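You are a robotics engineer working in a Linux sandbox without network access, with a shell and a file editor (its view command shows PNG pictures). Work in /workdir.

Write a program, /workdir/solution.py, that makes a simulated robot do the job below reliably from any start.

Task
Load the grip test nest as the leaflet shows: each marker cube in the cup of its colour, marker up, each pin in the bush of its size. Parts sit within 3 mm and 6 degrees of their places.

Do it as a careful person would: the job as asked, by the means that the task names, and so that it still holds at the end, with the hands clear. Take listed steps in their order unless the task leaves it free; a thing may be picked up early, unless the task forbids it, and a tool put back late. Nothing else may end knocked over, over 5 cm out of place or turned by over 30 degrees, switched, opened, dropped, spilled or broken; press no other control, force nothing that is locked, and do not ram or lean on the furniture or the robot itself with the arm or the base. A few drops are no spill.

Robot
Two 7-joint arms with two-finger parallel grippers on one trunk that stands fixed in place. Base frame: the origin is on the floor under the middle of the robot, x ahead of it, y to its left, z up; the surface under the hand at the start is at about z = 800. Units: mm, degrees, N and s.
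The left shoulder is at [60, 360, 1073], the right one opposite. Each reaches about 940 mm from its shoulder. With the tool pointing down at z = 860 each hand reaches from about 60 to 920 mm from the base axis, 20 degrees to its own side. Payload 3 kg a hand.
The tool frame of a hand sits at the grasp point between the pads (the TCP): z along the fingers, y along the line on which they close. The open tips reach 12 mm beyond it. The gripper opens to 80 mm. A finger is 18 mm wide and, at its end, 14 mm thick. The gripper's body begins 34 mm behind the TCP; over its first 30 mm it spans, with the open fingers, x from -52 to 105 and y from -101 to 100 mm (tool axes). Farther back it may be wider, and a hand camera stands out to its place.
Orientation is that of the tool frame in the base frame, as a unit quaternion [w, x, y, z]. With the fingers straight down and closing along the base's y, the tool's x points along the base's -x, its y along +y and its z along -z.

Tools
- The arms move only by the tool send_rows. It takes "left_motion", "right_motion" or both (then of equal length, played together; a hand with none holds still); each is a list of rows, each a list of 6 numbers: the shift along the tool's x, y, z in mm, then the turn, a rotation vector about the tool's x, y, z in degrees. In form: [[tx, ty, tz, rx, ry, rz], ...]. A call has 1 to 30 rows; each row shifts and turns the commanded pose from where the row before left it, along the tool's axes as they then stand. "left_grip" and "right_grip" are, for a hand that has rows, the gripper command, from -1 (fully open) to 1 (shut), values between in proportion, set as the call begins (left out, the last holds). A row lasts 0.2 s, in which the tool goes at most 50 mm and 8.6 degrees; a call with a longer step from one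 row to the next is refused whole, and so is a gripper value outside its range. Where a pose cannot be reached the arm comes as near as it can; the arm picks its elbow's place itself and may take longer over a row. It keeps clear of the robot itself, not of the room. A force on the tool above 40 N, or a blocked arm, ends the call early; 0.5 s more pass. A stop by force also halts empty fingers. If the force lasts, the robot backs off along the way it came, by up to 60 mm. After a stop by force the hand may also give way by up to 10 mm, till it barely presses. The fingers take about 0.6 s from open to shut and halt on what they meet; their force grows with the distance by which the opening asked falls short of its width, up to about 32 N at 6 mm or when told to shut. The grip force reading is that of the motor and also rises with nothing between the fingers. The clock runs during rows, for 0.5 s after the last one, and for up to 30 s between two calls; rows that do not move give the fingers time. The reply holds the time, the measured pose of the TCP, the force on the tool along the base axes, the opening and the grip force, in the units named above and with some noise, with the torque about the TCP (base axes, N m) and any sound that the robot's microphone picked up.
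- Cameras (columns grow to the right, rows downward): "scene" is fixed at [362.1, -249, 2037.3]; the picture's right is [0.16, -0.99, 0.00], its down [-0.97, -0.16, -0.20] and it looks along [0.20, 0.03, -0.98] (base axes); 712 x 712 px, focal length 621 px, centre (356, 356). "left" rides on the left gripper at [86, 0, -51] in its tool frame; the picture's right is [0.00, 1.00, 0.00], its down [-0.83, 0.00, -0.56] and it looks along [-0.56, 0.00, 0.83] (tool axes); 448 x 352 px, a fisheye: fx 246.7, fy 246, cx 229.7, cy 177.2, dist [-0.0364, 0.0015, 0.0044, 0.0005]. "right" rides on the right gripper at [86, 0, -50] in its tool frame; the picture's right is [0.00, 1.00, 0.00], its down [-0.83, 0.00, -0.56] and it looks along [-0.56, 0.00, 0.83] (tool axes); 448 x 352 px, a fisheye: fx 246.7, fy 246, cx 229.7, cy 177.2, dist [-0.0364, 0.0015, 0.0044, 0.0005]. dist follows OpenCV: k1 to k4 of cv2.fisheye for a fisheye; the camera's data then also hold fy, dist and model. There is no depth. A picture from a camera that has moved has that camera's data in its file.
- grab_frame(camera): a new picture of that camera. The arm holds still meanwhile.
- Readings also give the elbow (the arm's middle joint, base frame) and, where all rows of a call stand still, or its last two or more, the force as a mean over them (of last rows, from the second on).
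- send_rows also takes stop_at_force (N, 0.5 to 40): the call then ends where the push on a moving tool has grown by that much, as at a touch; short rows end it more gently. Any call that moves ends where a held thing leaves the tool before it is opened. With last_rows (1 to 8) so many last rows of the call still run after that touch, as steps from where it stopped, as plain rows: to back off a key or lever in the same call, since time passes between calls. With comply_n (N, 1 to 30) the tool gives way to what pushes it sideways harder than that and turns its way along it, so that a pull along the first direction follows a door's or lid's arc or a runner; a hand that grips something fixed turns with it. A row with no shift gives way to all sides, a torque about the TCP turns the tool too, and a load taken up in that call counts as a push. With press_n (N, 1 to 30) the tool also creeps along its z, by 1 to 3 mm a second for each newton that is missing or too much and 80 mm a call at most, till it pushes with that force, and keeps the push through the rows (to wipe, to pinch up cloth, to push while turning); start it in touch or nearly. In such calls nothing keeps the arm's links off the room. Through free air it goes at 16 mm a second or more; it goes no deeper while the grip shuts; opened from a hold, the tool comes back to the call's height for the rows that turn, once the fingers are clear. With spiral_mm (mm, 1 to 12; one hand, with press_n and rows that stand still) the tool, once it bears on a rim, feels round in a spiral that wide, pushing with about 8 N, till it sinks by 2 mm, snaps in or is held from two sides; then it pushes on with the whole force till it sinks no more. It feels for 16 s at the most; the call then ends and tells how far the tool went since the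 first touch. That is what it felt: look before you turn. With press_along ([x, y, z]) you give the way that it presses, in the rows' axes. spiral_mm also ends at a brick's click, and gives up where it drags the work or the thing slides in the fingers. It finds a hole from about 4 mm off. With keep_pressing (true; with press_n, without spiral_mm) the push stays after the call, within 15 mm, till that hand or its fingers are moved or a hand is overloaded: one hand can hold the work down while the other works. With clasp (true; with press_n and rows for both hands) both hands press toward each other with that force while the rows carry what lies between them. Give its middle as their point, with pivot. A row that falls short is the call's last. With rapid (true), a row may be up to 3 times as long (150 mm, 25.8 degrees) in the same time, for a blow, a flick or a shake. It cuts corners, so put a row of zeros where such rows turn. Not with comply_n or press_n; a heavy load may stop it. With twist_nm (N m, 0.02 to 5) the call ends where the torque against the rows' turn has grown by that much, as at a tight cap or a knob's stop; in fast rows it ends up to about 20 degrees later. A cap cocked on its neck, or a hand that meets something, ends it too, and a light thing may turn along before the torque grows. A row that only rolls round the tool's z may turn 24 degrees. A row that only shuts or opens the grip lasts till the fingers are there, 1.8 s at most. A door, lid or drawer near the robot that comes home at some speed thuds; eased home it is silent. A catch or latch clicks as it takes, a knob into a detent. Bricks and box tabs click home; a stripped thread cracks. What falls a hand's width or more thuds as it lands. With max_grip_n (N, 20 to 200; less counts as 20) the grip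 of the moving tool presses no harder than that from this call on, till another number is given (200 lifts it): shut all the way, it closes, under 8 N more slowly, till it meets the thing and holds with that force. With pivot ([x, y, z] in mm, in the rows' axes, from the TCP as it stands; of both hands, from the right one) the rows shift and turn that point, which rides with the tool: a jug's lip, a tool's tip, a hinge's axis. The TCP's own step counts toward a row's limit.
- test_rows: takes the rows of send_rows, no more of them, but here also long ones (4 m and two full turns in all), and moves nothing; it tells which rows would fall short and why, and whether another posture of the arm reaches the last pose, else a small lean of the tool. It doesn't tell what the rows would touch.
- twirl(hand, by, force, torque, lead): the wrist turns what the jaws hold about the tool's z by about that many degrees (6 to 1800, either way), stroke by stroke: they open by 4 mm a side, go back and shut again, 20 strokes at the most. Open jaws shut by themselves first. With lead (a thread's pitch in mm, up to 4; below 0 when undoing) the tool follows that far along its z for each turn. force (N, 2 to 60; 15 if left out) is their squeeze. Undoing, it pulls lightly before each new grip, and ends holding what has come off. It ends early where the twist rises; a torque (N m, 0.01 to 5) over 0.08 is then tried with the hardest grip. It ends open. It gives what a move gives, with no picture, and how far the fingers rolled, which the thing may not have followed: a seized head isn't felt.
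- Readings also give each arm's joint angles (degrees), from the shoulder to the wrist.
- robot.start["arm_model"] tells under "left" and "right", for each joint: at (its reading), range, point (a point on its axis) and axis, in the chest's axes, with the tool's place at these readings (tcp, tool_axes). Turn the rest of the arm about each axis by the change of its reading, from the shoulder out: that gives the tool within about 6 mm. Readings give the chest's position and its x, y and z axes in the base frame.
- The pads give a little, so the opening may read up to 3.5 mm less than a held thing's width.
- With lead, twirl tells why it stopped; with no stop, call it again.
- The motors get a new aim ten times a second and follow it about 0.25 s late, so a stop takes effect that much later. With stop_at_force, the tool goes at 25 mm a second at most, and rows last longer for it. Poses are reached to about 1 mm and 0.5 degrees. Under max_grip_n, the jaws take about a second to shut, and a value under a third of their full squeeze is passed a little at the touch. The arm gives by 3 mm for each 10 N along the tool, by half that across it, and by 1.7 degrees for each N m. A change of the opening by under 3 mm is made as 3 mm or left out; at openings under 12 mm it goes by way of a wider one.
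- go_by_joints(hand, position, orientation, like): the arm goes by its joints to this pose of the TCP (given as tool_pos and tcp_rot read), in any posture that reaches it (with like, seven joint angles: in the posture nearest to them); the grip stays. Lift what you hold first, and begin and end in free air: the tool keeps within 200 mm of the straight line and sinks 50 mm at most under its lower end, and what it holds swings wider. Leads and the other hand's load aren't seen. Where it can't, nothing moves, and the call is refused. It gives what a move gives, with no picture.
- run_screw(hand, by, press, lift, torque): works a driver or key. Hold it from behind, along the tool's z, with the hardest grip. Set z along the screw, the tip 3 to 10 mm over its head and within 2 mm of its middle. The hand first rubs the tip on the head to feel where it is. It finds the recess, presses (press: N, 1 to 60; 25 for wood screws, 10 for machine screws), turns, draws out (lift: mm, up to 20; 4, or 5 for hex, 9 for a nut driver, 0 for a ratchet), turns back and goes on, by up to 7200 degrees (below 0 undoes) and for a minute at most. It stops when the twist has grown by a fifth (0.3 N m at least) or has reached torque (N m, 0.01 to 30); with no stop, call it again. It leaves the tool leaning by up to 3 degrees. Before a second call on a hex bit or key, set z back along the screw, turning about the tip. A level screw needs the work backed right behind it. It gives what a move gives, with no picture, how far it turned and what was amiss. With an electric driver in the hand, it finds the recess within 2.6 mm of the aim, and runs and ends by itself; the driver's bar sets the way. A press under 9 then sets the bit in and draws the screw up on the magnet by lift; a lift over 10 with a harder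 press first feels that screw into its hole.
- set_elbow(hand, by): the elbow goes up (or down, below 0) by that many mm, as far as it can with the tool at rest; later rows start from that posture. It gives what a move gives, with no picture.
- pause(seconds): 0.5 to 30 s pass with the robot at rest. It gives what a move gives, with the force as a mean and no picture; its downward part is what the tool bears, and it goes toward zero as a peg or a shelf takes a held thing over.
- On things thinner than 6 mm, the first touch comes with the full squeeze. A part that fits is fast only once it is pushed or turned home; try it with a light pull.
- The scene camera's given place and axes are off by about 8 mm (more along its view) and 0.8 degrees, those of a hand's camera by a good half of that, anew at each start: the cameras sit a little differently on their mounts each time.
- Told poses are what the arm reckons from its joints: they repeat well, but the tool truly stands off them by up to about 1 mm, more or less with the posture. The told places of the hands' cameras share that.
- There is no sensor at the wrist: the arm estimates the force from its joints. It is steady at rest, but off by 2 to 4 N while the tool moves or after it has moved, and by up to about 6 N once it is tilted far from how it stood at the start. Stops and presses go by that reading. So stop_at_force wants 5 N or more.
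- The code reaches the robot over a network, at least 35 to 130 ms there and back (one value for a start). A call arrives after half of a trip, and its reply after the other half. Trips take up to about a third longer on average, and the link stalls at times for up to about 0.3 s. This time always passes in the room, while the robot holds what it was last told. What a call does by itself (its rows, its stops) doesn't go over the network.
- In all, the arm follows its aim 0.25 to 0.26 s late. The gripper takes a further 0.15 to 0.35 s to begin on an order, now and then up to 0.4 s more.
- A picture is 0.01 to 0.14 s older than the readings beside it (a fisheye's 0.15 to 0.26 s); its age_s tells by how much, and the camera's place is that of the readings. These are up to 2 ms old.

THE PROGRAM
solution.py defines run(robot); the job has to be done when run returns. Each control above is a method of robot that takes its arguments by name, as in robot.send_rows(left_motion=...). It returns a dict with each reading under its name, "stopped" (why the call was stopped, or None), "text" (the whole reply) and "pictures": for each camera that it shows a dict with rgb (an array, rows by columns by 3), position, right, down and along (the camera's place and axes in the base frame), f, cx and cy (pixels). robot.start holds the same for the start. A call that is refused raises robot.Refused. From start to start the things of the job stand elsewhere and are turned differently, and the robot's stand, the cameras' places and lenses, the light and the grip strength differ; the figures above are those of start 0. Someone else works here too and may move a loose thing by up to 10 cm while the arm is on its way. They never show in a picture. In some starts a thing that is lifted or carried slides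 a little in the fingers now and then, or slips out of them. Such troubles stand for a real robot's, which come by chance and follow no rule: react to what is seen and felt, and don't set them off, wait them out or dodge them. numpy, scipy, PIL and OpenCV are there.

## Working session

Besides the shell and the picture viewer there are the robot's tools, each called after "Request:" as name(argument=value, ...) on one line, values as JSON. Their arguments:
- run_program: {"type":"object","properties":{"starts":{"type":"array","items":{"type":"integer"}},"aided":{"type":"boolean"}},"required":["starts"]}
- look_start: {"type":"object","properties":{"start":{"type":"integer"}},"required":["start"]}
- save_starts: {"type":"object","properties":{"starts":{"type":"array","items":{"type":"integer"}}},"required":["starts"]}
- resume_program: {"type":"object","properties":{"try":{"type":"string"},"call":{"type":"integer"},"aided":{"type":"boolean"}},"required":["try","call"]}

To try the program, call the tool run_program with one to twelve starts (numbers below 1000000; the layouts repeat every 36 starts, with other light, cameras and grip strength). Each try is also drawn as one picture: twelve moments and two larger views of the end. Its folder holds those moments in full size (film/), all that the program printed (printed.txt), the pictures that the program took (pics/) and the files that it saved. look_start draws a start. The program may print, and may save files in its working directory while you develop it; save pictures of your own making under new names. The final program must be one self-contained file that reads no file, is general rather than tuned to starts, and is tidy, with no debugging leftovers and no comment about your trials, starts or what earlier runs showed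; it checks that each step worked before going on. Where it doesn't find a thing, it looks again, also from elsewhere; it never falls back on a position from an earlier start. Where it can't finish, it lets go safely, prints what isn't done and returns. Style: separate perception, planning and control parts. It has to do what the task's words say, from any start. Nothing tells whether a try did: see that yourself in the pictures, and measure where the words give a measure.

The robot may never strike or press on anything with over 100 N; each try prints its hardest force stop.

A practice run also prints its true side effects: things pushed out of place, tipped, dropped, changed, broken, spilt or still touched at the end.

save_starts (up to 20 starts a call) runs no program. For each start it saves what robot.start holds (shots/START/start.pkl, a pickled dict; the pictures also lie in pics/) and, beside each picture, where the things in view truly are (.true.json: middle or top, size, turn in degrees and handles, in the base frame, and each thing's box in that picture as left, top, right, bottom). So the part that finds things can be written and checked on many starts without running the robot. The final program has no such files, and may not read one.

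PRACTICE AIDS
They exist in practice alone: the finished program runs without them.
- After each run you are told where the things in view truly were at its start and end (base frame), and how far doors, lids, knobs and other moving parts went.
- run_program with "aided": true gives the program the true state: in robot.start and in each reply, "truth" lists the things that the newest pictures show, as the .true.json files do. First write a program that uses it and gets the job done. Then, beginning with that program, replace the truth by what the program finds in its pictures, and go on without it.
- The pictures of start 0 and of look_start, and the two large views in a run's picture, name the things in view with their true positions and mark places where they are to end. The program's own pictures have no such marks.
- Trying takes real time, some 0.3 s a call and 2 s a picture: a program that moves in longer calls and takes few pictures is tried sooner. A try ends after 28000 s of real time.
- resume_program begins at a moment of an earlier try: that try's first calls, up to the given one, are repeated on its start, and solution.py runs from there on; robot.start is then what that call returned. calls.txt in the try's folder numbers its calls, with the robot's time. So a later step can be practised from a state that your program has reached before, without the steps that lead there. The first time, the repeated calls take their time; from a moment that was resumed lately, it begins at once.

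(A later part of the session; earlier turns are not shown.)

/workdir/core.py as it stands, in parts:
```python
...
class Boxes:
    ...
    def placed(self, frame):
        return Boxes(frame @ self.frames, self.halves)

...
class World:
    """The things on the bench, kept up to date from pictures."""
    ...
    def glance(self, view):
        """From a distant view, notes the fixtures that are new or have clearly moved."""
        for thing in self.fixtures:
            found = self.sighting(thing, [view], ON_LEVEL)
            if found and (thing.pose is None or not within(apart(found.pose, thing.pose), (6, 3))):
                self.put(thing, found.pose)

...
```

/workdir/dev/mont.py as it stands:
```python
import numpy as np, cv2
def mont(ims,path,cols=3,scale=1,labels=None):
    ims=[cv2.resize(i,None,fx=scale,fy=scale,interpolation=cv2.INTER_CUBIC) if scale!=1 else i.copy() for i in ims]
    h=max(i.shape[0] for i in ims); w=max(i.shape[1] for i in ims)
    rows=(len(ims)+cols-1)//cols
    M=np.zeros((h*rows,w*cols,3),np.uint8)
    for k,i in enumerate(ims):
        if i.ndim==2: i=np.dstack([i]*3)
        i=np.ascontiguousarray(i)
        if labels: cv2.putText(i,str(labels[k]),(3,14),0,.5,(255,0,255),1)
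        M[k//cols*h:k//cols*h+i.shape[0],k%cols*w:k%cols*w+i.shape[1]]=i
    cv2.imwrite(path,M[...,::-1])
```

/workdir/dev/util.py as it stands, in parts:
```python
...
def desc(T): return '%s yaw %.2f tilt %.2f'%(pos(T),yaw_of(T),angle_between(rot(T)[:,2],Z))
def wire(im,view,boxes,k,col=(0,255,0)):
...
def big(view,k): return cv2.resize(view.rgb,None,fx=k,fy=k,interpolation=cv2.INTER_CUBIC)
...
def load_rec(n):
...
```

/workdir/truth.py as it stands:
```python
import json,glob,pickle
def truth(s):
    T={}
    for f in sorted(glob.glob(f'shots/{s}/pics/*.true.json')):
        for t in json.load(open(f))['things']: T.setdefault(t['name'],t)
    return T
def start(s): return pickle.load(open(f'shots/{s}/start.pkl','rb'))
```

```bash
cd /workdir && n=$(grep -n "PLAN steel" runs/009_start104/log.txt | head -1 | cut -d: -f1); sed -n "$n,+125p" runs/009_start104/log.txt | grep -v "sight \(bench\|rack\)" | cut -c1-235
```

```text
PLAN steel left seat=False cost 10.4 0.2s
#163 272s l 18 [778.4, 160.2, 917.9] [-40.1   0.3  -0.1] w 25.2 F [-0.7, -2.0, 2.5] q [ 15  45   1  74  -1  62 -24] ['left_grip']  
#164 pic left
   sight pin block 1 [781.79 162.15 799.92] y-85.5 t0.2 m0.81 n124 d [ 2.    1.85  0.6   0.09  0.13 -0.33] 0.0s
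   sight steel 1 [782.17 161.73 836.  ] y-85.5 t0.1 m0.80 n39 d [ 0.34 -0.29  0.08 -0.12 -0.08 -0.  ] 0.0s
#165 274s l 5 [783.0, 161.5, 877.8] [-40.6  -0.1   0.2] w 25.2 F [-0.3, -0.1, 2.0] q [ 14  49   2  73  -1  58 -25]   
#166 277s l 10 [782.5, 162.5, 849.8] [-40.6  -0.1   0.2] w 25.2 F [-0.2, -0.2, 1.5] q [ 14  51   2  73  -1  55 -25] ['stop_at_force']  
#167 279s l 6 [782.3, 162.0, 849.8] [-40.6  -0.2   0.3] w 12.2 F [-1.1, -1.6, 1.8] q [ 14  51   2  73  -1  55 -25] ['left_grip']  
#168 281s l 5 [782.3, 162.2, 886.1] [-40.6  -0.1   0.2] w 11.9 F [0.6, -0.7, 0.0] q [ 14  48   2  73  -1  59 -25]   
PLACE steel seat=False cost 10.0 [380. -80. 830.] y-104.9 t0.0
#170 285s l 19 [383.7, -81.0, 871.3] [-59.7  -0.4  -0.5] w 11.9 F [5.5, 4.9, 20.9] q [ 41  18  12 128  -7  34  -1]   
SETBACK the left arm fell short of its aim
PLACE steel seat=False cost 10.1 [380. -80. 830.] y-84.9 t0.0
#172 287s l 6 [381.7, -81.3, 870.2] [-40.4  -0.7  -0.1] w 12.2 F [7.7, 2.8, 31.7] q [ 44  18   9 129  -6  33  17]   
#173 pic left
   held steel [0.07 3.2  6.28] d [ 0.3   3.2  -7.52 -1.16 -0.    0.  ] m0.58 n25 0.4s
#174 288s l 4 [381.0, -81.9, 868.9] [-40.1  -0.6   0.5] w 12.2 F [-0.5, -1.2, 0.6] q [ 44  18  10 129  -5  33  17]  stopped in row 2 (left hand): the force on the tool passed i 
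#175 290s l 3 [381.9, -81.5, 869.2] [-40.   -0.8   0.1] w 12.2 F [-1.6, -0.5, 1.1] q [ 44  18   9 129  -5  33  18]   
SETBACK stopped in row 2 (left hand): the force on the tool passed its limit at 47 N (the readings are from after the stop); the commanded pose is now the measured one
PLACE steel seat=False cost 10.2 [380. -80. 830.] y-124.9 t0.0
#177 292s l 9 [378.0, -82.0, 890.5] [-79.9  -0.6   0.9] w 12.2 F [0.2, 0.7, 9.9] q [ 38  16  16 128  -5  36 -22]   
#178 pic left
   held steel [-0.13  2.28 29.29] d [-0.2  -0.92 23.01 -0.3  -0.01  0.  ] m0.73 n43 0.3s
PLACE steel seat=False cost 10.2 [380. -80. 830.] y-124.9 t0.0
#180 294s l 4 [377.7, -78.6, 899.7] [-79.7   0.2   1.8] w 12.2 F [0.0, -1.3, 0.9] q [ 37  14  16 128  -4  39 -23]   
#181 pic left
   held steel [ 0.09  2.3  29.3 ] d [ 0.22  0.02  0.01 -0.13 -0.    0.  ] m0.65 n39 0.4s
#182 296s l 5 [380.6, -84.3, 883.5] [-80.4  -0.7   1.4] w 12.2 F [-2.5, 1.5, 32.8] q [ 38  17  16 128  -5  36 -23]   
SETBACK the left arm fell short of its aim
PLACE steel seat=False cost 10.3 [380. -80. 830.] y-64.9 t0.0
#184 299s l 12 [377.3, -78.1, 888.3] [-20.2   0.4   1.1] w 12.2 F [0.4, -0.5, 1.5] q [ 45  15   9 129  -2  36  35]   
SETBACK the left arm fell short of its aim
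PLACE steel seat=False cost 10.4 [380. -80. 830.] y-44.9 t0.0
#186 301s l 6 [380.3, -81.7, 909.3] [0.1 0.1 1.5] w 12.2 F [-0.8, -0.9, 0.0] q [ 47  13   7 129  -1  37  54]   
#187 pic left
   held steel [ 4.62  1.67 21.98] d [ 4.53 -0.63 -7.32  1.76  0.   -0.  ] m0.54 n33 0.4s
#188 304s l 6 [391.2, -82.7, 877.7] [ 0.2 -0.9  0.6] w 12.6 F [5.8, 7.1, 32.9] q [ 48  18   5 127  -4  34  56]   
SETBACK the left arm fell short of its aim
PLACE steel seat=False cost 10.3 [380. -80. 830.] y-144.9 t0.0
#190 308s l 19 [372.5, -83.5, 897.3] [-99.9   0.4   0.6] w 12.2 F [0.9, -0.2, 0.9] q [ 38  15  17 128  -7  38 -40]   
SETBACK the left arm fell short of its aim
PLACE steel seat=False cost 10.4 [380. -80. 830.] y-164.9 t0.0
#192 310s l 6 [375.3, -82.6, 914.3] [-120.2   -0.2   -0.1] w 12.2 F [-1.1, -1.3, -0.2] q [ 34  13  20 128  -7  40 -61]   
#193 pic left
   held steel [ 7.03  2.24 21.98] d [ 2.4   0.57 -0.    0.15  0.   -0.  ] m0.54 n33 0.5s
#194 312s l 6 [372.9, -89.4, 874.7] [-120.3    0.3   -0.6] w 12.2 F [-9.0, -1.1, 31.2] q [ 36  18  19 128 -11  35 -57]   
SETBACK the left arm fell short of its aim
PLACE steel seat=False cost 10.5 [380. -80. 830.] y-24.9 t0.0
#196 318s l 23 [389.4, -75.4, 906.1] [20.2  0.4 -0.4] w 12.2 F [-0.7, -0.9, 0.7] q [ 49  14   4 128  -1  39  74]   
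SETBACK the left arm fell short of its aim
PLACE steel seat=False cost 10.5 [360.  20. 830.] y-84.9 t0.0
#198 321s l 12 [363.2, 13.6, 895.7] [-39.6   0.2  -0.4] w 12.2 F [0.3, -0.9, 0.4] q [ 41   3   8 145  -2  32  10]   
#199 pic left
   held steel [ 3.38  1.94 18.75] d [-3.65 -0.3  -3.23  0.03 23.63  0.11] m0.61 n31 0.5s
PLACE steel seat=False cost 11.2 [380. -80. 830.] y-104.9 t0.0
#201 324s l 7 [375.8, -77.5, 892.9] [-60.2 -23.7  -0.7] w 12.2 F [0.3, 0.3, 0.5] q [ 40  12  13 144  -5   0  -3]   
#202 pic left
   held steel [ 3.2   2.03 18.83] d [-0.18  0.09  0.08  0.14 -0.   -0.06] m0.57 n30 0.6s
#203 326s l 5 [375.8, -77.2, 857.4] [-60.2 -23.8  -0.4] w 12.2 F [0.3, -2.7, 1.4] q [ 44  18   8 144  -7  -5  -2]   
#204 328s l 10 [375.8, -77.6, 853.1] [-60.2 -23.8  -0.6] w 12.2 F [0.2, -2.0, 2.2] q [ 45  19   7 143  -7  -6  -2] ['stop_at_force'] stopped in row 6 (left hand): the force on the tool changed  
#205 330s l 4 [376.5, -77.6, 854.1] [-60.2 -23.8  -0.3] w 25.2 F [2.4, -2.1, 4.3] q [ 44  19   8 143  -7  -5  -2] ['left_grip']  
#206 332s l 7 [375.6, -76.8, 917.8] [-60.2 -23.9  -0.5] w 25.5 F [0.0, -0.7, 2.6] q [ 34   8  19 145  -2   4  -6]   
PLAN steel right seat=True cost 0.1 0.5s
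#208 337s l 20 [322.0, 621.1, 1118.6] [30.   0.2 -0.2] w 25.5 F [1.6, -0.6, 0.9] q [-27 -35 -15 144  -9  71  -6]   
#209 338s l 0 [320.4, 619.9, 1119.9] [29.9  0.1 -0.1] w 25.5 F [2.1, -0.8, 0.5] q [-19 -37 -22 144 -14  72  -2] ['hand', 'position', 'orientation', 'like']  
#211 342s r 16 [380.1, -80.0, 918.6] [45.   0.2 -0.1] w 24.5 F [0.2, -1.4, 1.3] q [ 28  -6  13 151   2  35  -6] ['right_grip']  
#212 pic right
   sight steel 1 [380.1  -75.53 830.11] y-104.9 t0.1 m0.56 n41 d [0.1  4.47 0.11 0.   0.08 0.  ] 0.0s
#213 344s r 6 [380.6, -76.3, 872.2] [44.9 -0.2  0.1] w 24.5 F [-0.5, -0.3, 3.1] q [ 28   2  13 151  -1  26  -2]   
#214 346s r 10 [380.1, -75.2, 844.4] [44.9 -0.2  0.1] w 24.5 F [-0.8, -1.8, 1.0] q [ 28   7  12 151  -4  22   0] ['stop_at_force']  
#215 348s r 6 [380.0, -75.2, 844.5] [44.9 -0.2  0.1] w 12.2 F [-1.1, -1.9, 1.1] q [ 28   7  12 151  -4  22   0] ['right_grip']  
#216 350s r 5 [379.5, -75.8, 880.4] [44.9 -0.2  0.1] w 12.2 F [-0.4, -2.6, -0.9] q [ 28   1  14 151  -1  28  -3]   
PLACE steel seat=True cost 0.1 [ 700.62 -367.83  837.98] y-160.5 t0.0
#218 355s r 19 [701.8, -367.0, 941.8] [-10.4  -0.1  -0. ] w 12.2 F [-0.4, -0.5, -0.1] q [  6  24  -7 105   4  51   8]   
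#219 pic right
   held steel [ 0.79  0.56 14.41] d [ 0.51  0.56  0.01  0.14 -0.   -0.  ] m0.33 n19 0.4s
   sight nest 1 [ 600.86 -360.74  799.97] y-92.7 t0.0 m0.92 n120 d [  0.98 -11.56  -0.01  -0.     0.     7.78] 0.5s
PLACE steel seat=True cost 0.0 [ 703.2  -365.59  837.96] y-152.7 t0.0
#221 357s r 4 [703.8, -365.8, 941.2] [-2.9 -0.3 -0.1] w 12.2 F [-1.0, -0.8, 0.1] q [  4  24  -6 105   3  50   0]   
#222 pic right
   held steel [ 0.87  0.7  14.42] d [ 0.08  0.14  0.01  0.02 -0.   -0.  ] m0.35 n20 0.5s
   sight nest 1 [ 601.04 -360.86  800.  ] y-92.8 t0.0 m0.93 n122 d [ 0.18 -0.12  0.03 -0.   -0.   -0.04] 0.1s
#223 360s r 6 [703.4, -366.9, 883.4] [-2.9 -0.3 -0.1] w 12.2 F [-0.9, -0.8, -0.7] q [  4  30  -5 106   4  44   0]   
#224 pic right
   held steel [ 1.35  0.72 14.43] d [ 0.47  0.02  0.01  0.08 -0.   -0.  ] m0.57 n30 0.4s
   sight nest 1 [ 600.87 -360.98  799.94] y-92.7 t0.0 m0.83 n96 d [-0.18 -0.11 -0.06  0.    0.    0.02] 0.1s
#225 361s r 3 [704.6, -366.5, 881.4] [-2.9 -0.3 -0.1] w 12.2 F [-0.3, -1.1, -0.5] q [  4  30  -5 106   4  44   0]   
#226 364s r 19 [704.9, -366.6, 868.5] [-3.  -0.3 -0.1] w 12.2 F [-1.9, -1.3, 0.1] q [  6  31  -7 106   5  43  -1] ['stop_at_force'] stopped in row 10 (right hand): the force on the tool change 
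#227 366s r 14 [705.0, -366.3, 868.6] [-2.9 -0.3 -0.1] w 12.2 F [-1.8, -1.7, 0.7] q [  6  31  -6 106   5  43  -1] ['stop_at_force'] stopped in row 5 (right hand): the force on the tool changed 
#228 367s r 5 [704.7, -366.2, 898.3] [-2.9 -0.3 -0.1] w 12.2 F [-1.2, -2.5, 0.4] q [  6  28  -7 106   5  46  -1]   
SETBACK it did not come to rest at the height of its place
PLACE steel seat=True cost 0.2 [ 703.2  -365.86  837.93] y177.3 t0.0
#230 370s r 9 [704.1, -366.9, 942.3] [-32.6   0.1  -0.3] w 12.2 F [-1.8, -1.8, -1.6] q [ 10  25 -11 104   6  51  28]   
#231 pic right
   held steel [ 0.73  0.93 14.44] d [-0.61  0.21  0.01  0.42 -0.   -0.  ] m0.54 n28 0.4s
   sight nest 1 [ 600.61 -360.69  799.98] y-92.4 t0.0 m0.92 n131 d [-0.26  0.29  0.04 -0.   -0.    0.32] 0.1s
#232 372s r 6 [703.1, -367.0, 882.6] [-33.1  -0.6  -0.4] w 12.2 F [-2.2, -1.7, -1.1] q [  9  30 -11 107   8  44  28]   
#233 pic right
   held steel [ 1.44  0.83 14.43] d [ 0.71 -0.1  -0.    0.04 -0.   -0.  ] m0.55 n29 0.3s
   sight nest 1 [ 600.92 -360.65  800.01] y-92.4 t0.0 m0.81 n97 d [ 0.32  0.04  0.03 -0.   -0.    0.03] 0.1s
#234 374s r 3 [704.1, -366.7, 880.9] [-33.1  -0.5  -0.4] w 12.2 F [-2.5, -0.9, -0.2] q [  9  30 -11 106   8  44  28]   
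#235 375s r 3 [703.2, -365.8, 879.4] [-33.1  -0.5  -0.4] w 12.2 F [-2.3, -1.2, -0.7] q [  9  30 -11 107   8  43  28]   
#236 376s r 3 [703.4, -366.7, 877.2] [-33.1  -0.6  -0.4] w 12.2 F [-2.2, -0.7, -0.4] q [  9  30 -10 106   8  43  28]   
#237 378s r 18 [703.9, -366.7, 868.9] [-33.1  -0.5  -0.4] w 12.2 F [-2.5, -1.7, 2.3] q [  9  31 -10 106   8  42  27] ['stop_at_force'] stopped in row 8 (right hand): the force on the tool changed 
#238 380s r 14 [704.2, -365.4, 868.7] [-33.   -0.3  -0.5] w 12.2 F [-2.2, -0.9, 1.9] q [  9  31 -10 106   8  42  27] ['stop_at_force'] stopped in row 6 (right hand): the force on the tool changed 
#239 382s r 5 [704.0, -366.3, 897.8] [-33.   -0.4  -0.3] w 12.2 F [-2.7, -0.5, -1.3] q [  9  28 -11 106   7  46  28]   
SETBACK it did not come to rest at the height of its place
PLACE steel seat=False cost 10.0 [ 640. -580.  830.] y-169.9 t0.0
#241 385s r 12 [640.5, -582.1, 932.9] [-19.9  -0.4  -0.6] w 12.2 F [-2.5, -1.4, -1.4] q [ -8  22 -14 111   8  48  -7]   
#242 pic right
   held steel [ 0.91  0.72 14.44] d [-0.52 -0.11  0.01  0.05 -0.   -0.  ] m0.55 n29 0.4s
#243 387s r 7 [640.8, -580.4, 853.2] [-19.9  -0.2  -1.1] w 12.2 F [0.4, -1.0, -1.4] q [ -9  30 -12 111  11  40  -9]   
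#244 390s r 10 [640.7, -580.4, 838.8] [-19.9  -0.   -1.1] w 12.2 F [-1.1, 0.5, 0.3] q [-10  32 -12 111  12  38  -9] ['stop_at_force'] stopped in row 10 (right hand): the force on the tool change 
#245 392s r 4 [640.7, -580.5, 838.6] [-19.9  -0.2  -1.1] w 25.5 F [-1.1, 0.7, 0.5] q [-10  32 -12 111  12  38  -9] ['right_grip']  
#246 394s r 7 [640.9, -581.0, 903.4] [-19.9  -0.2  -1.1] w 25.5 F [-1.2, 0.2, -2.7] q [ -8  25 -13 111  10  45  -8]   
PLAN steel right seat=True cost 0.2 0.1s
#248 396s r 4 [639.8, -580.3, 919.9] [-19.9   0.2   0. ] w 25.5 F [-0.3, -0.3, -1.6] q [ -8  23 -14 111   8  47  -6] ['right_grip']  
#249 pic right
   sight steel 1 [ 634.33 -577.57  830.7 ] y-169.9 t0.2 m0.66 n47 d [-5.67  2.43  0.7   0.16  0.09 -0.  ] 0.0s
PLAN steel right seat=True cost 0.2 0.1s
#251 397s r 3 [634.1, -577.4, 921.0] [-19.9   0.2   0. ] w 25.5 F [-0.1, -1.9, -1.5] q [ -7  22 -14 112   7  46  -6] ['right_grip']  
#252 pic right
   sight steel 1 [ 633.96 -577.72  830.6 ] y-169.9 t0.2 m0.80 n56 d [-0.36 -0.15 -0.1   0.   -0.03 -0.  ] 0.0s
#253 399s r 6 [634.7, -577.4, 871.7] [-19.9  -0.1  -0. ] w 25.5 F [-0.5, 0.9, 0.5] q [ -8  27 -13 113   9  40  -7]   
#254 402s r 10 [633.4, -578.3, 844.0] [-19.9  -0.2  -0. ] w 25.5 F [0.2, -0.6, 1.3] q [ -9  30 -12 113  10  37  -8] ['stop_at_force']  
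#255 404s r 6 [633.4, -578.4, 844.0] [-19.9  -0.6  -0.3] w 12.2 F [0.3, -0.3, 1.0] q [ -9  30 -12 114  11  37  -8] ['right_grip']  
```

```bash
cd /workdir/dev && cat > t1.py <<'E'
from util import *
V,M=load_rec((9,104))
print([ (k,v.cam) for k,v in V.items() if 150<k<225])
ims=[V[i].rgb for i in (173,178,181,187,193,199,202,212,224)]
mont(ims,'../v/a.png',cols=3,scale=1.4,labels=(173,178,181,187,193,199,202,212,224))
E
python t1.py
```

```text
[(152, 'right'), (157, 'right'), (161, 'scene'), (164, 'left'), (173, 'left'), (178, 'left'), (181, 'left'), (187, 'left'), (193, 'left'), (199, 'left'), (202, 'left'), (212, 'right'), (219, 'right'), (222, 'right'), (224, 'right')]
```

View /workdir/v/a.png

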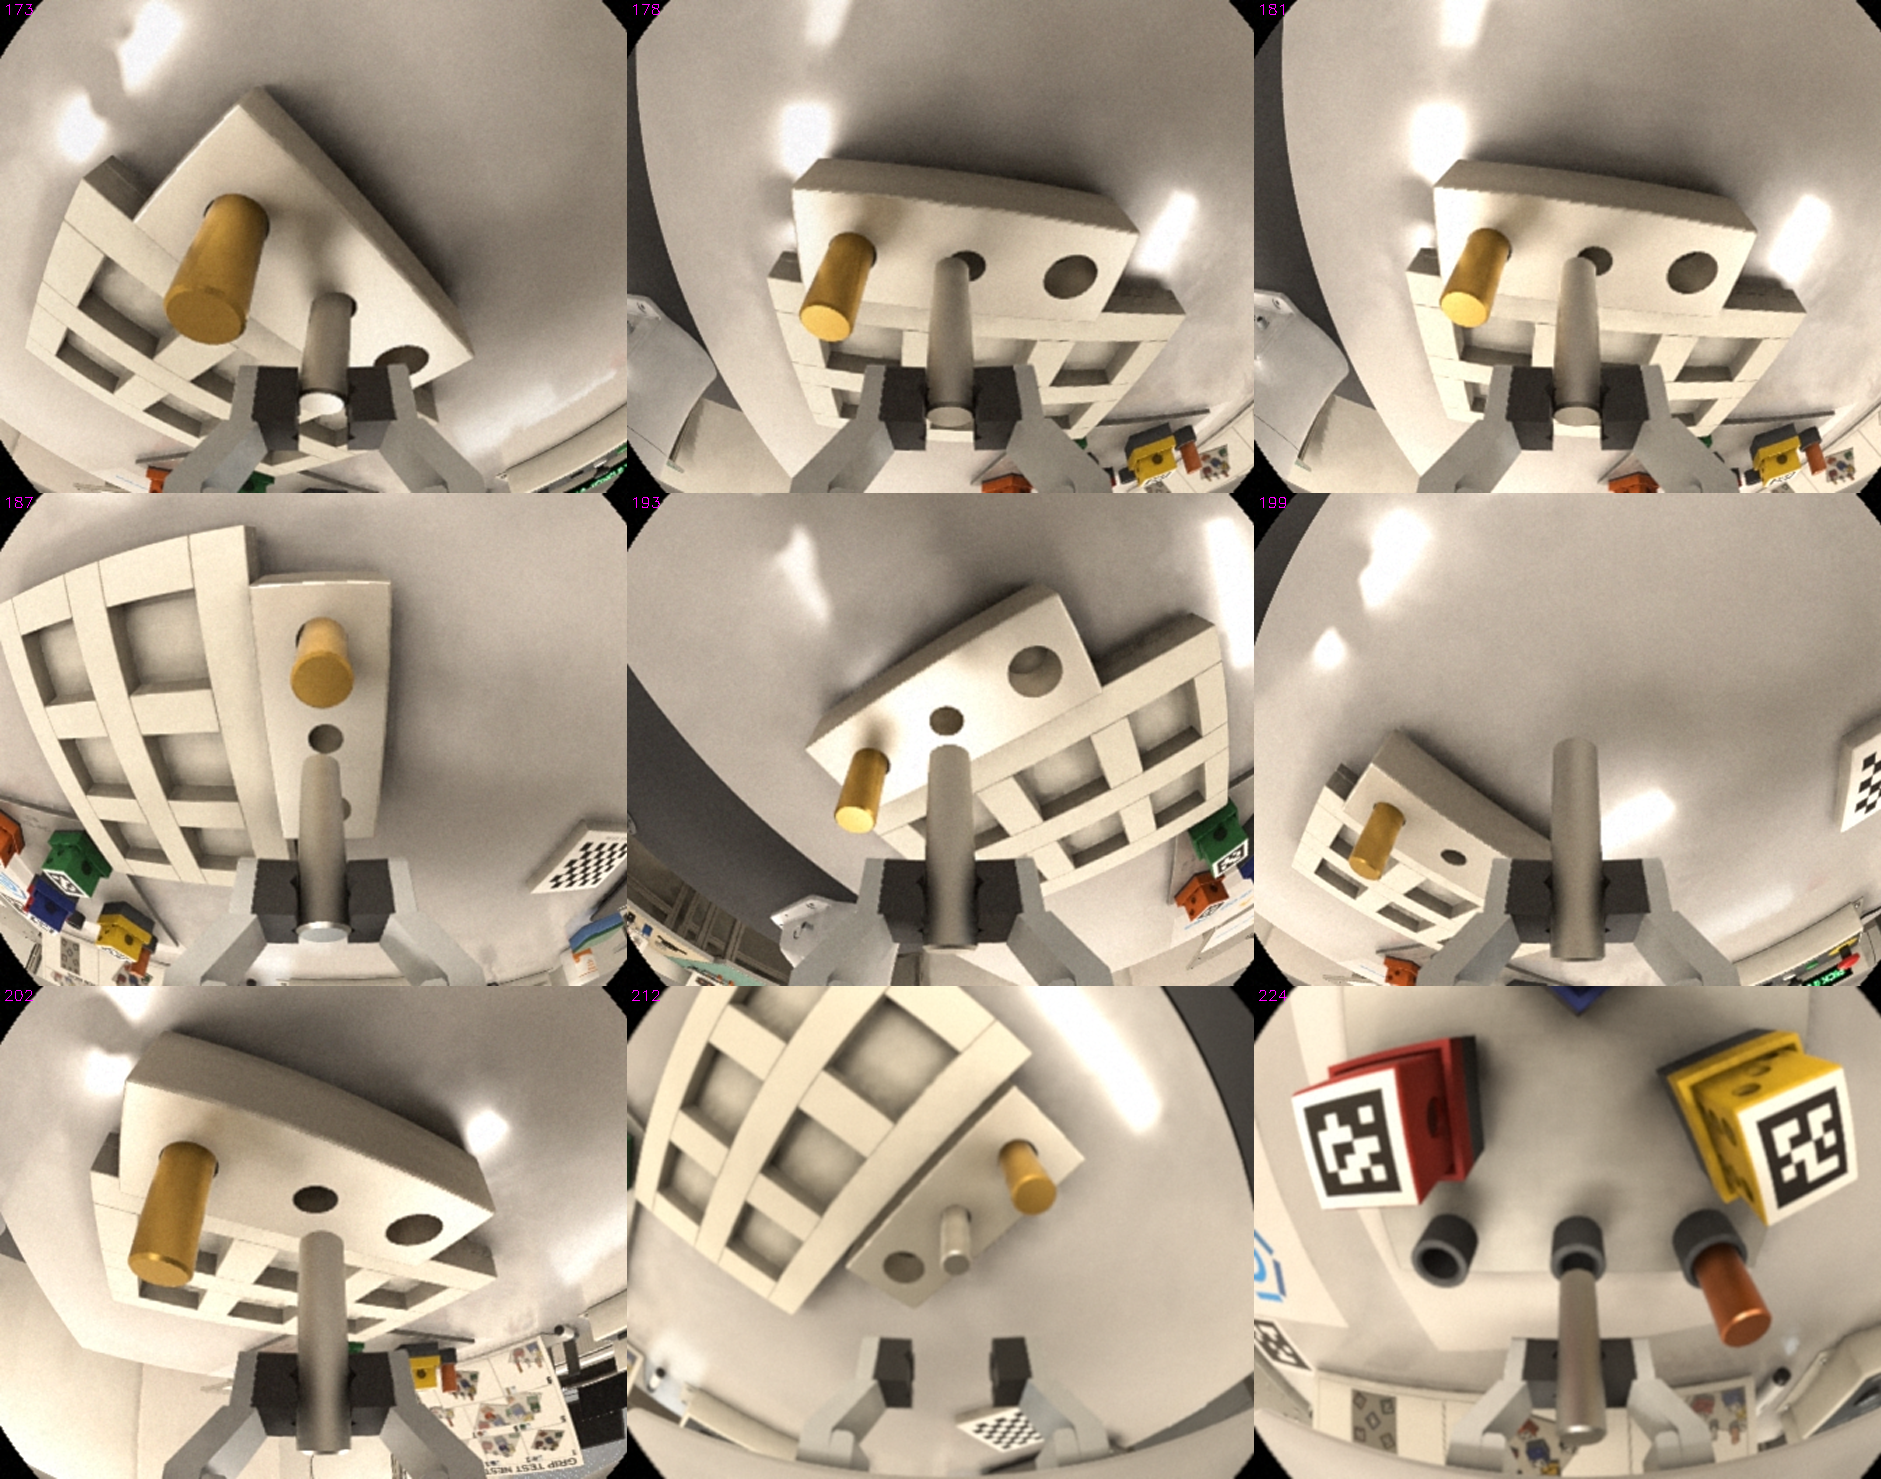

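View /workdir/runs/009_start104/film.png

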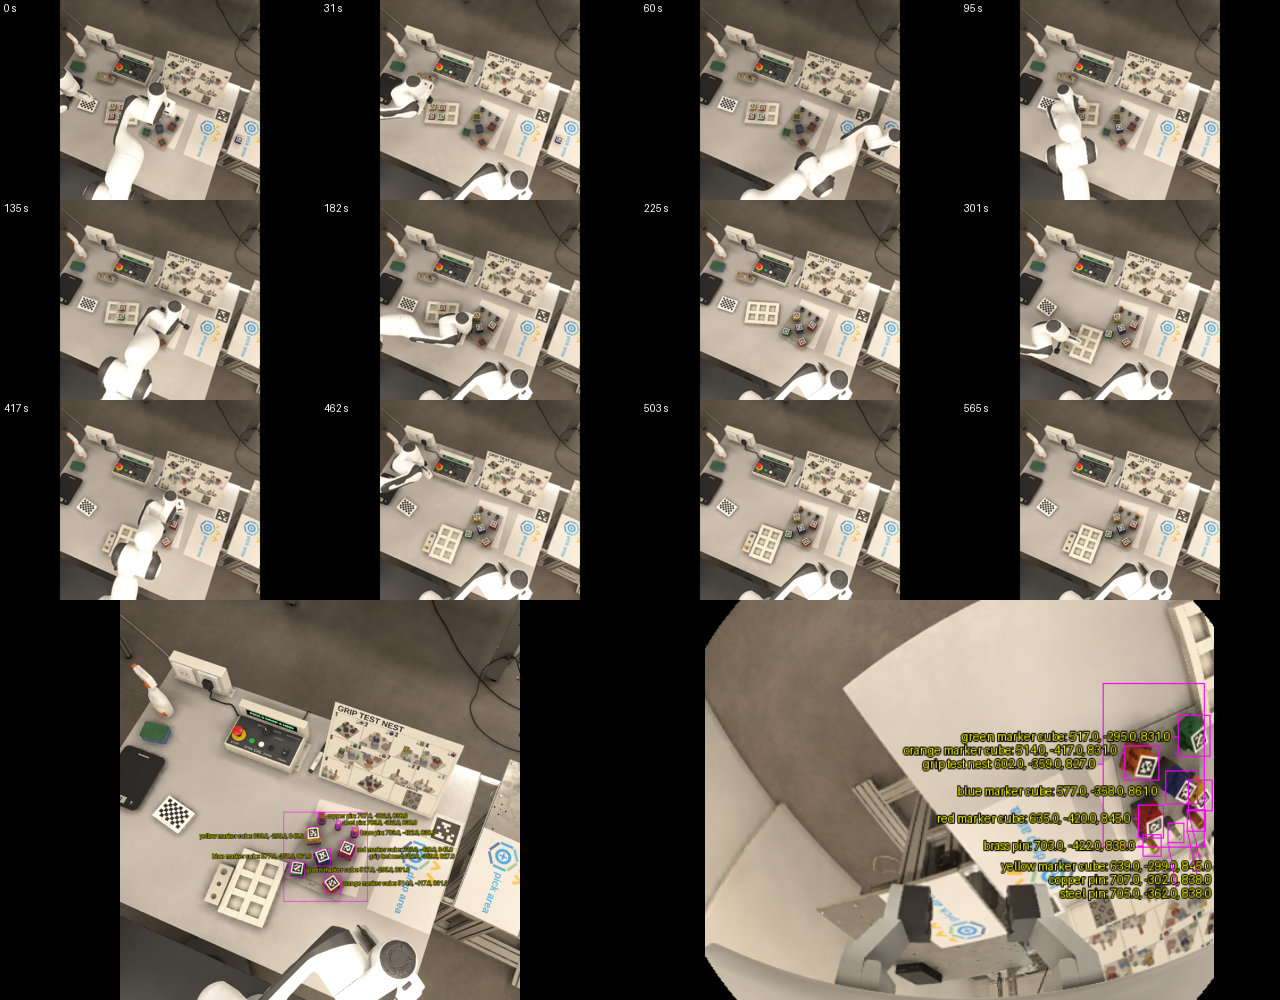

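```bash
cd /workdir && cat > dev/nestmoves.py <<'E'
import sys,re,glob,numpy as np
for d in sorted(glob.glob('/workdir/runs/%s_*'%sys.argv[1])):
    L=open(d+'/log.txt').read().split('\n'); cam=None; last=None; out=[]
    for i,l in enumerate(L):
        m=re.match(r'#(\d+) pic (\w+)',l)
        if m: cam=m.group(2); n=m.group(1)
        m=re.match(r'\s+sight nest \d \[(.*?)\] y(\S+)',l)
        if m and cam=='right' and int(n)>24:
            p=np.r_[np.array(m.group(1).split(),float)[:2],float(m.group(2))]
            if last is not None and (np.hypot(*(p-last)[:2])>2.5 or abs(p[2]-last[2])>1.2): out.append('#%s %s'%(n,(p-last).round(1)))
            last=p
    print(d[-12:],'spirals',sum('spiral_mm' in l for l in L),'second feels',sum('stop_at_force' in a and 'stop_at_force' in b for a,b in zip(L,L[1:])),'moves',out, 'slides',[re.sub(r'\s+',' ',l) for l in L if 'held' in l and ' d [' in l and np.abs(np.array(l.split(' d [')[1].split(']')[0].split(),float)).max()>3.2][:4])
E
python dev/nestmoves.py 009; grep -n -B14 -A16 "SETBACK" runs/009_start103/log.txt | cut -c1-200; grep -n -B12 -A8 spiral_mm runs/009_start105/log.txt | cut -c1-560
```

```text
009_start101 spirals 0 second feels 1 moves [] slides []
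009_start102 spirals 0 second feels 0 moves [] slides []
009_start103 spirals 0 second feels 2 moves [] slides []
009_start104 spirals 0 second feels 2 moves ['#219 [  1.  -11.6   7.8]'] slides [' held steel [0.07 3.2 6.28] d [ 0.3 3.2 -7.52 -1.16 -0. 0. ] m0.58 n25 0.4s', ' held steel [-0.13 2.28 29.29] d [-0.2 -0.92 23.01 -0.3 -0.01 0. ] m0.73 n43 0.3s', ' held steel [ 4.62 1.67 21.98] d [ 4.53 -0.63 -7.32 1.76 0. -0. ] m0.54 n33 0.4s', ' held steel [ 3.38 1.94 18.75] d [-3.65 -0.3 -3.23 0.03 23.63 0.11] m0.61 n31 0.5s']
009_start105 spirals 1 second feels 2 moves ['#190 [ 6.2 -9.6  4.4]'] slides [' held copper [14.51 -0.74 14.52] d [ 3.59 -0.74 -2.24 0.03 0. -0.02] m0.51 n27 0.4s']
009_start106 spirals 0 second feels 0 moves [] slides [' held steel [ 1.66 -1.3 29.8 ] d [ 1.51 -1.3 15.69 1.67 0. 0.04] m0.83 n46 0.5s']
194-#125 204s r 16 [569.4, -487.5, 930.0] [59.8  0.1 -0.2] w 37.6 F [1.9, 1.4, -1.0] q [ -3   8 -11 132   2  41 -76]   
195-#126 pic right
196-   held orange [ 0.19  0.91 11.04] d [ 0.6   0.91 -0.16  0.06 -0.22  0.01] m0.94 n93 0.4s
197-   sight nest 1 [ 653.26 -426.72  799.98] y-90.2 t0.1 m0.83 n122 d [-1.07  0.75 -0.11  0.13 -0.01  0.3 ] 0.1s
198-#127 207s r 7 [567.1, -488.2, 862.7] [59.8  0.1 -0.2] w 37.6 F [1.6, 1.5, -0.7] q [ -4  16 -10 133   5  32 -78]   
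199-#128 pic right
200-   held orange [ 0.19  0.94 11.07] d [ 0.    0.03  0.03 -0.09  0.1  -0.07] m0.92 n91 0.7s
201-   sight nest 1 [ 654.1 -427.4  800.1] y-90.6 t0.0 m0.71 n44 d [ 0.83 -0.68  0.12 -0.07 -0.12 -0.42] 0.5s
202-#129 209s r 3 [568.4, -487.3, 861.2] [59.8  0.1 -0.2] w 37.6 F [0.5, 1.6, -1.2] q [ -2  16 -12 132   6  32 -78]   
203-#130 210s r 3 [566.9, -488.2, 860.0] [59.8  0.1 -0.2] w 37.6 F [1.4, 1.8, -1.0] q [ -2  16 -12 133   6  32 -78]   
204-#131 211s r 3 [568.8, -487.5, 858.5] [59.8  0.1 -0.2] w 37.6 F [-0.3, 0.4, -0.8] q [ -2  17 -12 132   7  31 -78]   
205-#132 213s r 14 [568.6, -487.9, 853.2] [59.7  0.1 -0.2] w 37.6 F [-0.7, 0.6, 0.0] q [ -2  18 -12 132   7  31 -79] ['stop_at_force'] stopped in row 6 (right hand): the force on the tool changed 
206-#133 215s r 11 [568.5, -488.0, 852.6] [59.7  0.1  0.1] w 37.6 F [1.0, 2.3, -1.0] q [ -2  18 -12 133   7  30 -79] ['stop_at_force'] stopped in row 5 (right hand): the force on the tool changed 
207-#134 216s r 5 [568.2, -487.9, 878.7] [59.7  0.1  0.1] w 37.6 F [1.6, 2.0, -2.3] q [ -2  14 -12 133   5  34 -78]   
208:SETBACK it did not come to rest at the height of its place
209-PLACE orange seat=True cost 7.9 [ 566.95 -487.51  831.02] y-120.6 t0.0
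210-#136 218s r 5 [568.6, -487.7, 928.1] [59.3 -0.2 -0.1] w 37.6 F [3.0, 2.2, -1.7] q [ -1   8 -13 132   3  40 -76]   
211-#137 pic right
212-   held orange [ 0.18  0.92 11.04] d [-0.01 -0.02 -0.03  0.06 -0.11  0.02] m0.94 n93 0.4s
213-   sight nest 1 [ 654.39 -427.36  800.42] y-90.3 t0.1 m0.83 n124 d [ 0.29  0.04  0.32 -0.01 -0.04  0.31] 0.1s
214-#138 220s r 6 [568.4, -488.4, 862.7] [59.7 -0.3 -0.2] w 37.6 F [1.8, 1.5, -0.4] q [ -2  16 -11 132   6  32 -79]   
215-#139 pic right
216-   held orange [ 0.19  0.92 11.08] d [ 0.01  0.01  0.03 -0.    0.13 -0.  ] m0.91 n90 0.4s
217-   sight nest 1 [ 654.15 -427.22  800.71] y-90.3 t0.1 m0.82 n50 d [-0.24  0.15  0.29  0.05 -0.04 -0.05] 0.1s
218-#140 224s r 15 [568.3, -488.4, 842.4] [59.7 -0.3 -0.2] w 37.6 F [1.8, 1.4, -0.7] q [ -3  19 -10 132   8  29 -80] ['stop_at_force'] stopped in row 13 (right hand): the force on the tool change 
219-#141 226s r 4 [568.3, -488.3, 842.4] [59.7 -0.3 -0.2] w 49.5 F [2.3, 1.4, -1.4] q [ -3  19 -10 132   8  29 -79] ['right_grip']  
220-#142 228s r 7 [569.1, -487.7, 907.4] [59.7 -0.3 -0.2] w 49.5 F [0.3, 0.9, -2.7] q [ -2  11 -12 132   4  38 -77]   
221-#143 pic right
222-   sight nest 1 [ 654.43 -427.17  799.98] y-90.3 t0.1 m0.86 n74 d [ 0.28  0.04 -0.74 -0.09  0.19  0.05] 0.1s
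223-   sight orange 1 [ 568.65 -486.99  830.91] y-120.3 t1.5 m0.86 n76 d [ 0.98  0.74 -0.21  1.23 -0.91  0.03] 0.1s
224-   CHECK orange [1.25 1.53]
230-#149 241s l 19 [731.0, -212.2, 947.7] [-27.9 -32.2   0. ] w 20.6 F [0.4, 0.3, -1.3] q [ 52  62 -20  54  12  35  11]   
231-#150 pic left
232-   held copper [14.51 -0.74 14.52] d [ 3.59 -0.74 -2.24  0.03  0.   -0.02] m0.51 n27 0.4s
233-   sight nest 1 [ 648.91 -299.51  800.03] y-73.2 t0.0 m0.84 n127 d [-0.71 -0.81 -0.08  0.03 -0.08 -0.07] 0.1s
234-#151 244s l 6 [735.1, -214.2, 888.9] [-28.3 -32.2  -0.1] w 20.6 F [-1.9, -0.7, -0.5] q [ 50  69 -18  49  12  32  11]   
235-#152 pic left
236-   held copper [14.48 -0.77 14.56] d [-0.03 -0.03  0.04 -0.09 -0.    0.06] m0.60 n31 0.3s
237-   sight nest 1 [ 648.9  -299.    800.05] y-73.3 t0.0 m0.69 n81 d [-0.02  0.51  0.02 -0.   -0.   -0.07] 0.4s
238-#153 246s l 3 [733.7, -213.3, 886.6] [-28.3 -32.2  -0.1] w 20.6 F [-2.3, -1.1, -0.3] q [ 50  68 -18  50  12  32  11]   
239-#154 247s l 3 [733.9, -213.5, 884.9] [-28.3 -32.2  -0.1] w 20.6 F [-2.2, -1.5, -0.5] q [ 50  69 -18  50  12  32  11]   
240-#155 249s l 18 [733.6, -213.5, 878.3] [-28.5 -32.1  -0.1] w 20.6 F [-2.3, -0.3, 1.1] q [ 50  70 -18  50  12  32  11] ['stop_at_force'] stopped in row 7 (left hand): the force on the tool changed  
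241-#156 251s l 15 [733.3, -213.4, 877.2] [-28.3 -32.2  -0.1] w 20.6 F [-1.7, -2.1, -0.3] q [ 50  69 -18  50  12  31  11] ['stop_at_force'] stopped in row 7 (left hand): the force on the tool changed  
242:#157 269s l 3 [732.5, -214.2, 858.0] [-28.5 -32.2   0.1] w 20.6 F [-2.6, -2.1, 3.6] q [ 50  72 -17  48  11  30  12] ['press_n', 'spiral_mm', 'press_along']  -21.6, 144.0, -13.5, 71.5, -2.5]
243-right_elbow: [-72.1, -346.1, 1371.0]
244-left joints allow a turn about the tool's z of: [240.0, -120.0]
245-the left tool went since the first touch: [-1.4, 0.1, -0.1]
246-chest position: [-0.4, 0.0, 1073.1]
247-chest axes: [[1.0, 0.0, 0.0002], [0.0, 1.0, 0.0], [-0.0002, 0.0, 1.0]]
248-#158 272s l 4 [732.4, -214.4, 858.2] [-28.5 -32.2   0.1] w 32.8 F [-0.9, 0.2, -1.8] q [ 50  72 -17  48  11  30  12] ['left_grip']  
249-#159 274s l 7 [733.7, -211.7, 918.1] [-28.5 -32.2   0.1] w 32.8 F [-0.3, -1.3, 0.1] q [ 50  64 -17  53  10  33  11]   
250-#160 pic left
```

```bash
cd /workdir && grep -n -A32 "SETBACK" runs/009_start106/log.txt | grep -v "sight \(bench\|rack\|pin\|nest\)" | grep "SETBACK\|LEADS\|DISC\|PLAN\|sight" | cut -c1-200 | head -40; grep -n -B2 "SETBACK" runs/009_start10[126]/log.txt | grep "#" | cut -c19-190; cd dev;  cat > t1.py <<'E'
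from util import *
V,M=load_rec((9,106))
k=[k for k,v in V.items() if v.cam=='scene']; v=V[k[1]]
W=World(); W.glance(v); im=big(v,1.5); wire(im,v,W.bench.TOP.placed(W.bench.pose),1.5); wire(im,v,W.bench.solid.placed(W.bench.pose),1.5,(255,0,0))
cv2.imwrite('../v/a.png',im[...,::-1]); print(desc(W.bench.pose))
E
python t1.py
```

```text
61:SETBACK it slipped out of the fingers
68-   LEADS [[407.0, -773.0], [391.0, -618.0], [728.0, -649.0], [691.0, -646.0], [361.0, -714.0], [262.0, -597.0], [335.0, -752.0], [255.0, -786.0]]
75-   DISCOVER blue [ 407.24 -772.51  818.  ] 3 True [ 709.34 -895.41  821.73] y-2.6 t169.6 m0.59 None 11.0s
76-PLAN blue right seat=False cost 33.9 0.2s
79-   sight blue 1 [ 706.28 -897.    821.9 ] y-92.1 t0.0 m0.91 n60 d [  -3.06   -1.59    0.17  118.   -128.66   13.96] 0.1s
80-PLAN blue right seat=True cost 7.9 0.1s
84-   sight blue 1 [ 706.97 -898.21  818.43] y-92.4 t0.1 m0.91 n85 d [ 0.69 -1.21 -3.46 -0.06 -0.04 -0.33] 0.1s
91:SETBACK it slipped out of the fingers
99-   LEADS [[330.0, -683.0], [681.0, -651.0], [674.0, -791.0], [728.0, -649.0], [333.0, -591.0], [410.0, -650.0], [268.0, -791.0], [229.0, -577.0]]
106-   DISCOVER blue [ 330.21 -682.74  818.  ] 3 False  None 8.7s
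113-   DISCOVER blue [ 681.11 -650.95  818.  ] 3 True [ 685.62 -846.09  818.05] y-96.0 t0.0 m0.94 None 0.5s
114-PLAN blue right seat=True cost 2.2 0.1s
117-   sight blue 1 [ 684.73 -845.12  818.93] y-96.4 t0.0 m0.94 n87 d [-0.89  0.97  0.89  0.   -0.   -0.46] 0.1s
266:SETBACK it slipped out of the fingers
273-   LEADS [[718.0, -206.0], [753.0, -121.0], [666.0, -224.0], [327.0, -583.0], [267.0, -593.0], [674.0, -85.0], [716.0, -63.0], [658.0, -399.0]]
280-   DISCOVER orange [ 718.13 -205.52  818.  ] 3 True [ 707.89 -211.12  839.74] y-104.0 t58.8 m0.89 None 0.2s
281-PLAN orange right seat=True cost 14.2 0.1s
285-   sight orange 1 [ 708.56 -211.    840.05] y-103.9 t58.8 m0.93 n84 d [ 0.67  0.12  0.31  0.06 -0.03  0.13] 0.0s
331:SETBACK it slipped out of the fingers
338-   LEADS [[699.0, 46.0], [701.0, 147.0], [686.0, -18.0], [691.0, 197.0], [688.0, 129.0], [716.0, -62.0], [674.0, -85.0], [738.0, -122.0]]
345-   DISCOVER copper [698.79  45.9  818.  ] 3 True [683.59  35.37 830.27] y-0.1 t0.1 m0.92 None 1.5s
346-PLAN copper right seat=True cost 0.2 0.3s
351-   sight copper 1 [684.79  34.85 830.43] y-0.1 t0.1 m0.82 n58 d [ 1.2  -0.51  0.17 -0.1   0.11 -0.  ] 0.0s
396:SETBACK it slipped out of the fingers
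403-   LEADS [[689.0, 189.0], [672.0, 165.0], [703.0, 142.0], [716.0, -63.0], [674.0, -85.0], [738.0, -122.0], [391.0, -617.0], [213.0, -544.0]]
410-   DISCOVER steel [688.93 189.28 818.  ] 3 False  None 6.9s
417-   DISCOVER steel [671.6 165.2 818. ] 3 True [669.88 163.25 854.05] y-0.2 t5.9 m0.48 None 6.3s
418-PLAN steel right seat=True cost 1.0 0.3s
423-   sight steel 1 [670.06 163.73 854.07] y-0.2 t5.8 m0.40 n26 d [ 0.18  0.49  0.02 -0.09  0.04 -0.  ] 0.0s
log.txt-273-#179 295s l 6 [839.9, 243.1, 850.3] [26.9  0.2 -0.1] w 12.6 F [-1.4, -1.0, -1.7] q [ 8 62  0 53  0 65 36] ['left_grip']  
log.txt-274-#180 297s l 5 [839.7, 243.5, 885.7] [26.9  0.2 -0.1] w 0.0 F [-0.8, -0.6, -1.5] q [ 8 60  0 53  0 68 36]  stopped in row 5 (left hand): the held thing left the 
log.txt-351-#238 395s l 23 [806.6, 222.9, 893.9] [ -7.9 -12.2   0.2] w 0.0 F [-0.5, 0.7, 0.6] q [10 43  0 85 -1 40  3]  stopped in row 4 (left hand): the held thing left th
log.txt-267-#184 298s r 19 [748.9, -194.3, 946.5] [  4.9 -21.9   0. ] w 0.0 F [-0.3, -0.6, 0.2] q [  9  27   5 107 -13  25  18]  stopped in row 12 (right hand): the held th
log.txt-59-#38 59s r 6 [708.7, -896.2, 830.2] [ -2.7 -20.3   0.1] w 37.4 F [0.5, -0.5, -0.6] q [-35  69 -14  49  33  49 -54] ['right_grip']  
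log.txt-60-#39 61s r 5 [709.1, -896.0, 866.2] [ -2.7 -20.3   0.1] w 0.0 F [-0.9, 0.3, -2.2] q [-34  65 -14  51  32  51 -53]  stopped in row 5 (right hand): the held thing l
log.txt-90-#64 109s r 20 [674.1, -791.3, 888.6] [-86.8 -33.4  -0.1] w 0.4 F [1.1, -1.6, -2.9] q [  5  52 -44  93   7  28  60]  stopped in row 5 (right hand): the held thing
log.txt-265-#187 305s r 18 [666.0, -224.3, 915.6] [89.5 -0.4 -0.1] w 0.0 F [-1.1, -0.3, -1.9] q [ 15  23  -3 111   2  46 -78]  stopped in row 6 (right hand): the held thing
log.txt-330-#234 378s r 22 [685.5, -18.3, 893.2] [39.  -0.1 -0.1] w 0.0 F [-0.8, 0.3, -2.7] q [22 40  8 87 -7 53 -7]  stopped in row 6 (right hand): the held thing left the
log.txt-394-#281 456s r 6 [671.6, 165.4, 850.1] [ 56.  -12.5   0.2] w 12.5 F [-0.8, -1.5, -0.2] q [ 30  58  15  66 -12  45 -11] ['right_grip']  
log.txt-395-#282 458s r 5 [671.6, 165.2, 886.3] [ 56.  -12.6   0.1] w 0.0 F [-0.4, -0.6, -1.2] q [ 30  55  16  66 -12  48 -11]  stopped in row 5 (right hand): the held thin
[ 832.5  -758.42  800.  ] yaw -90.40 tilt 0.00
```

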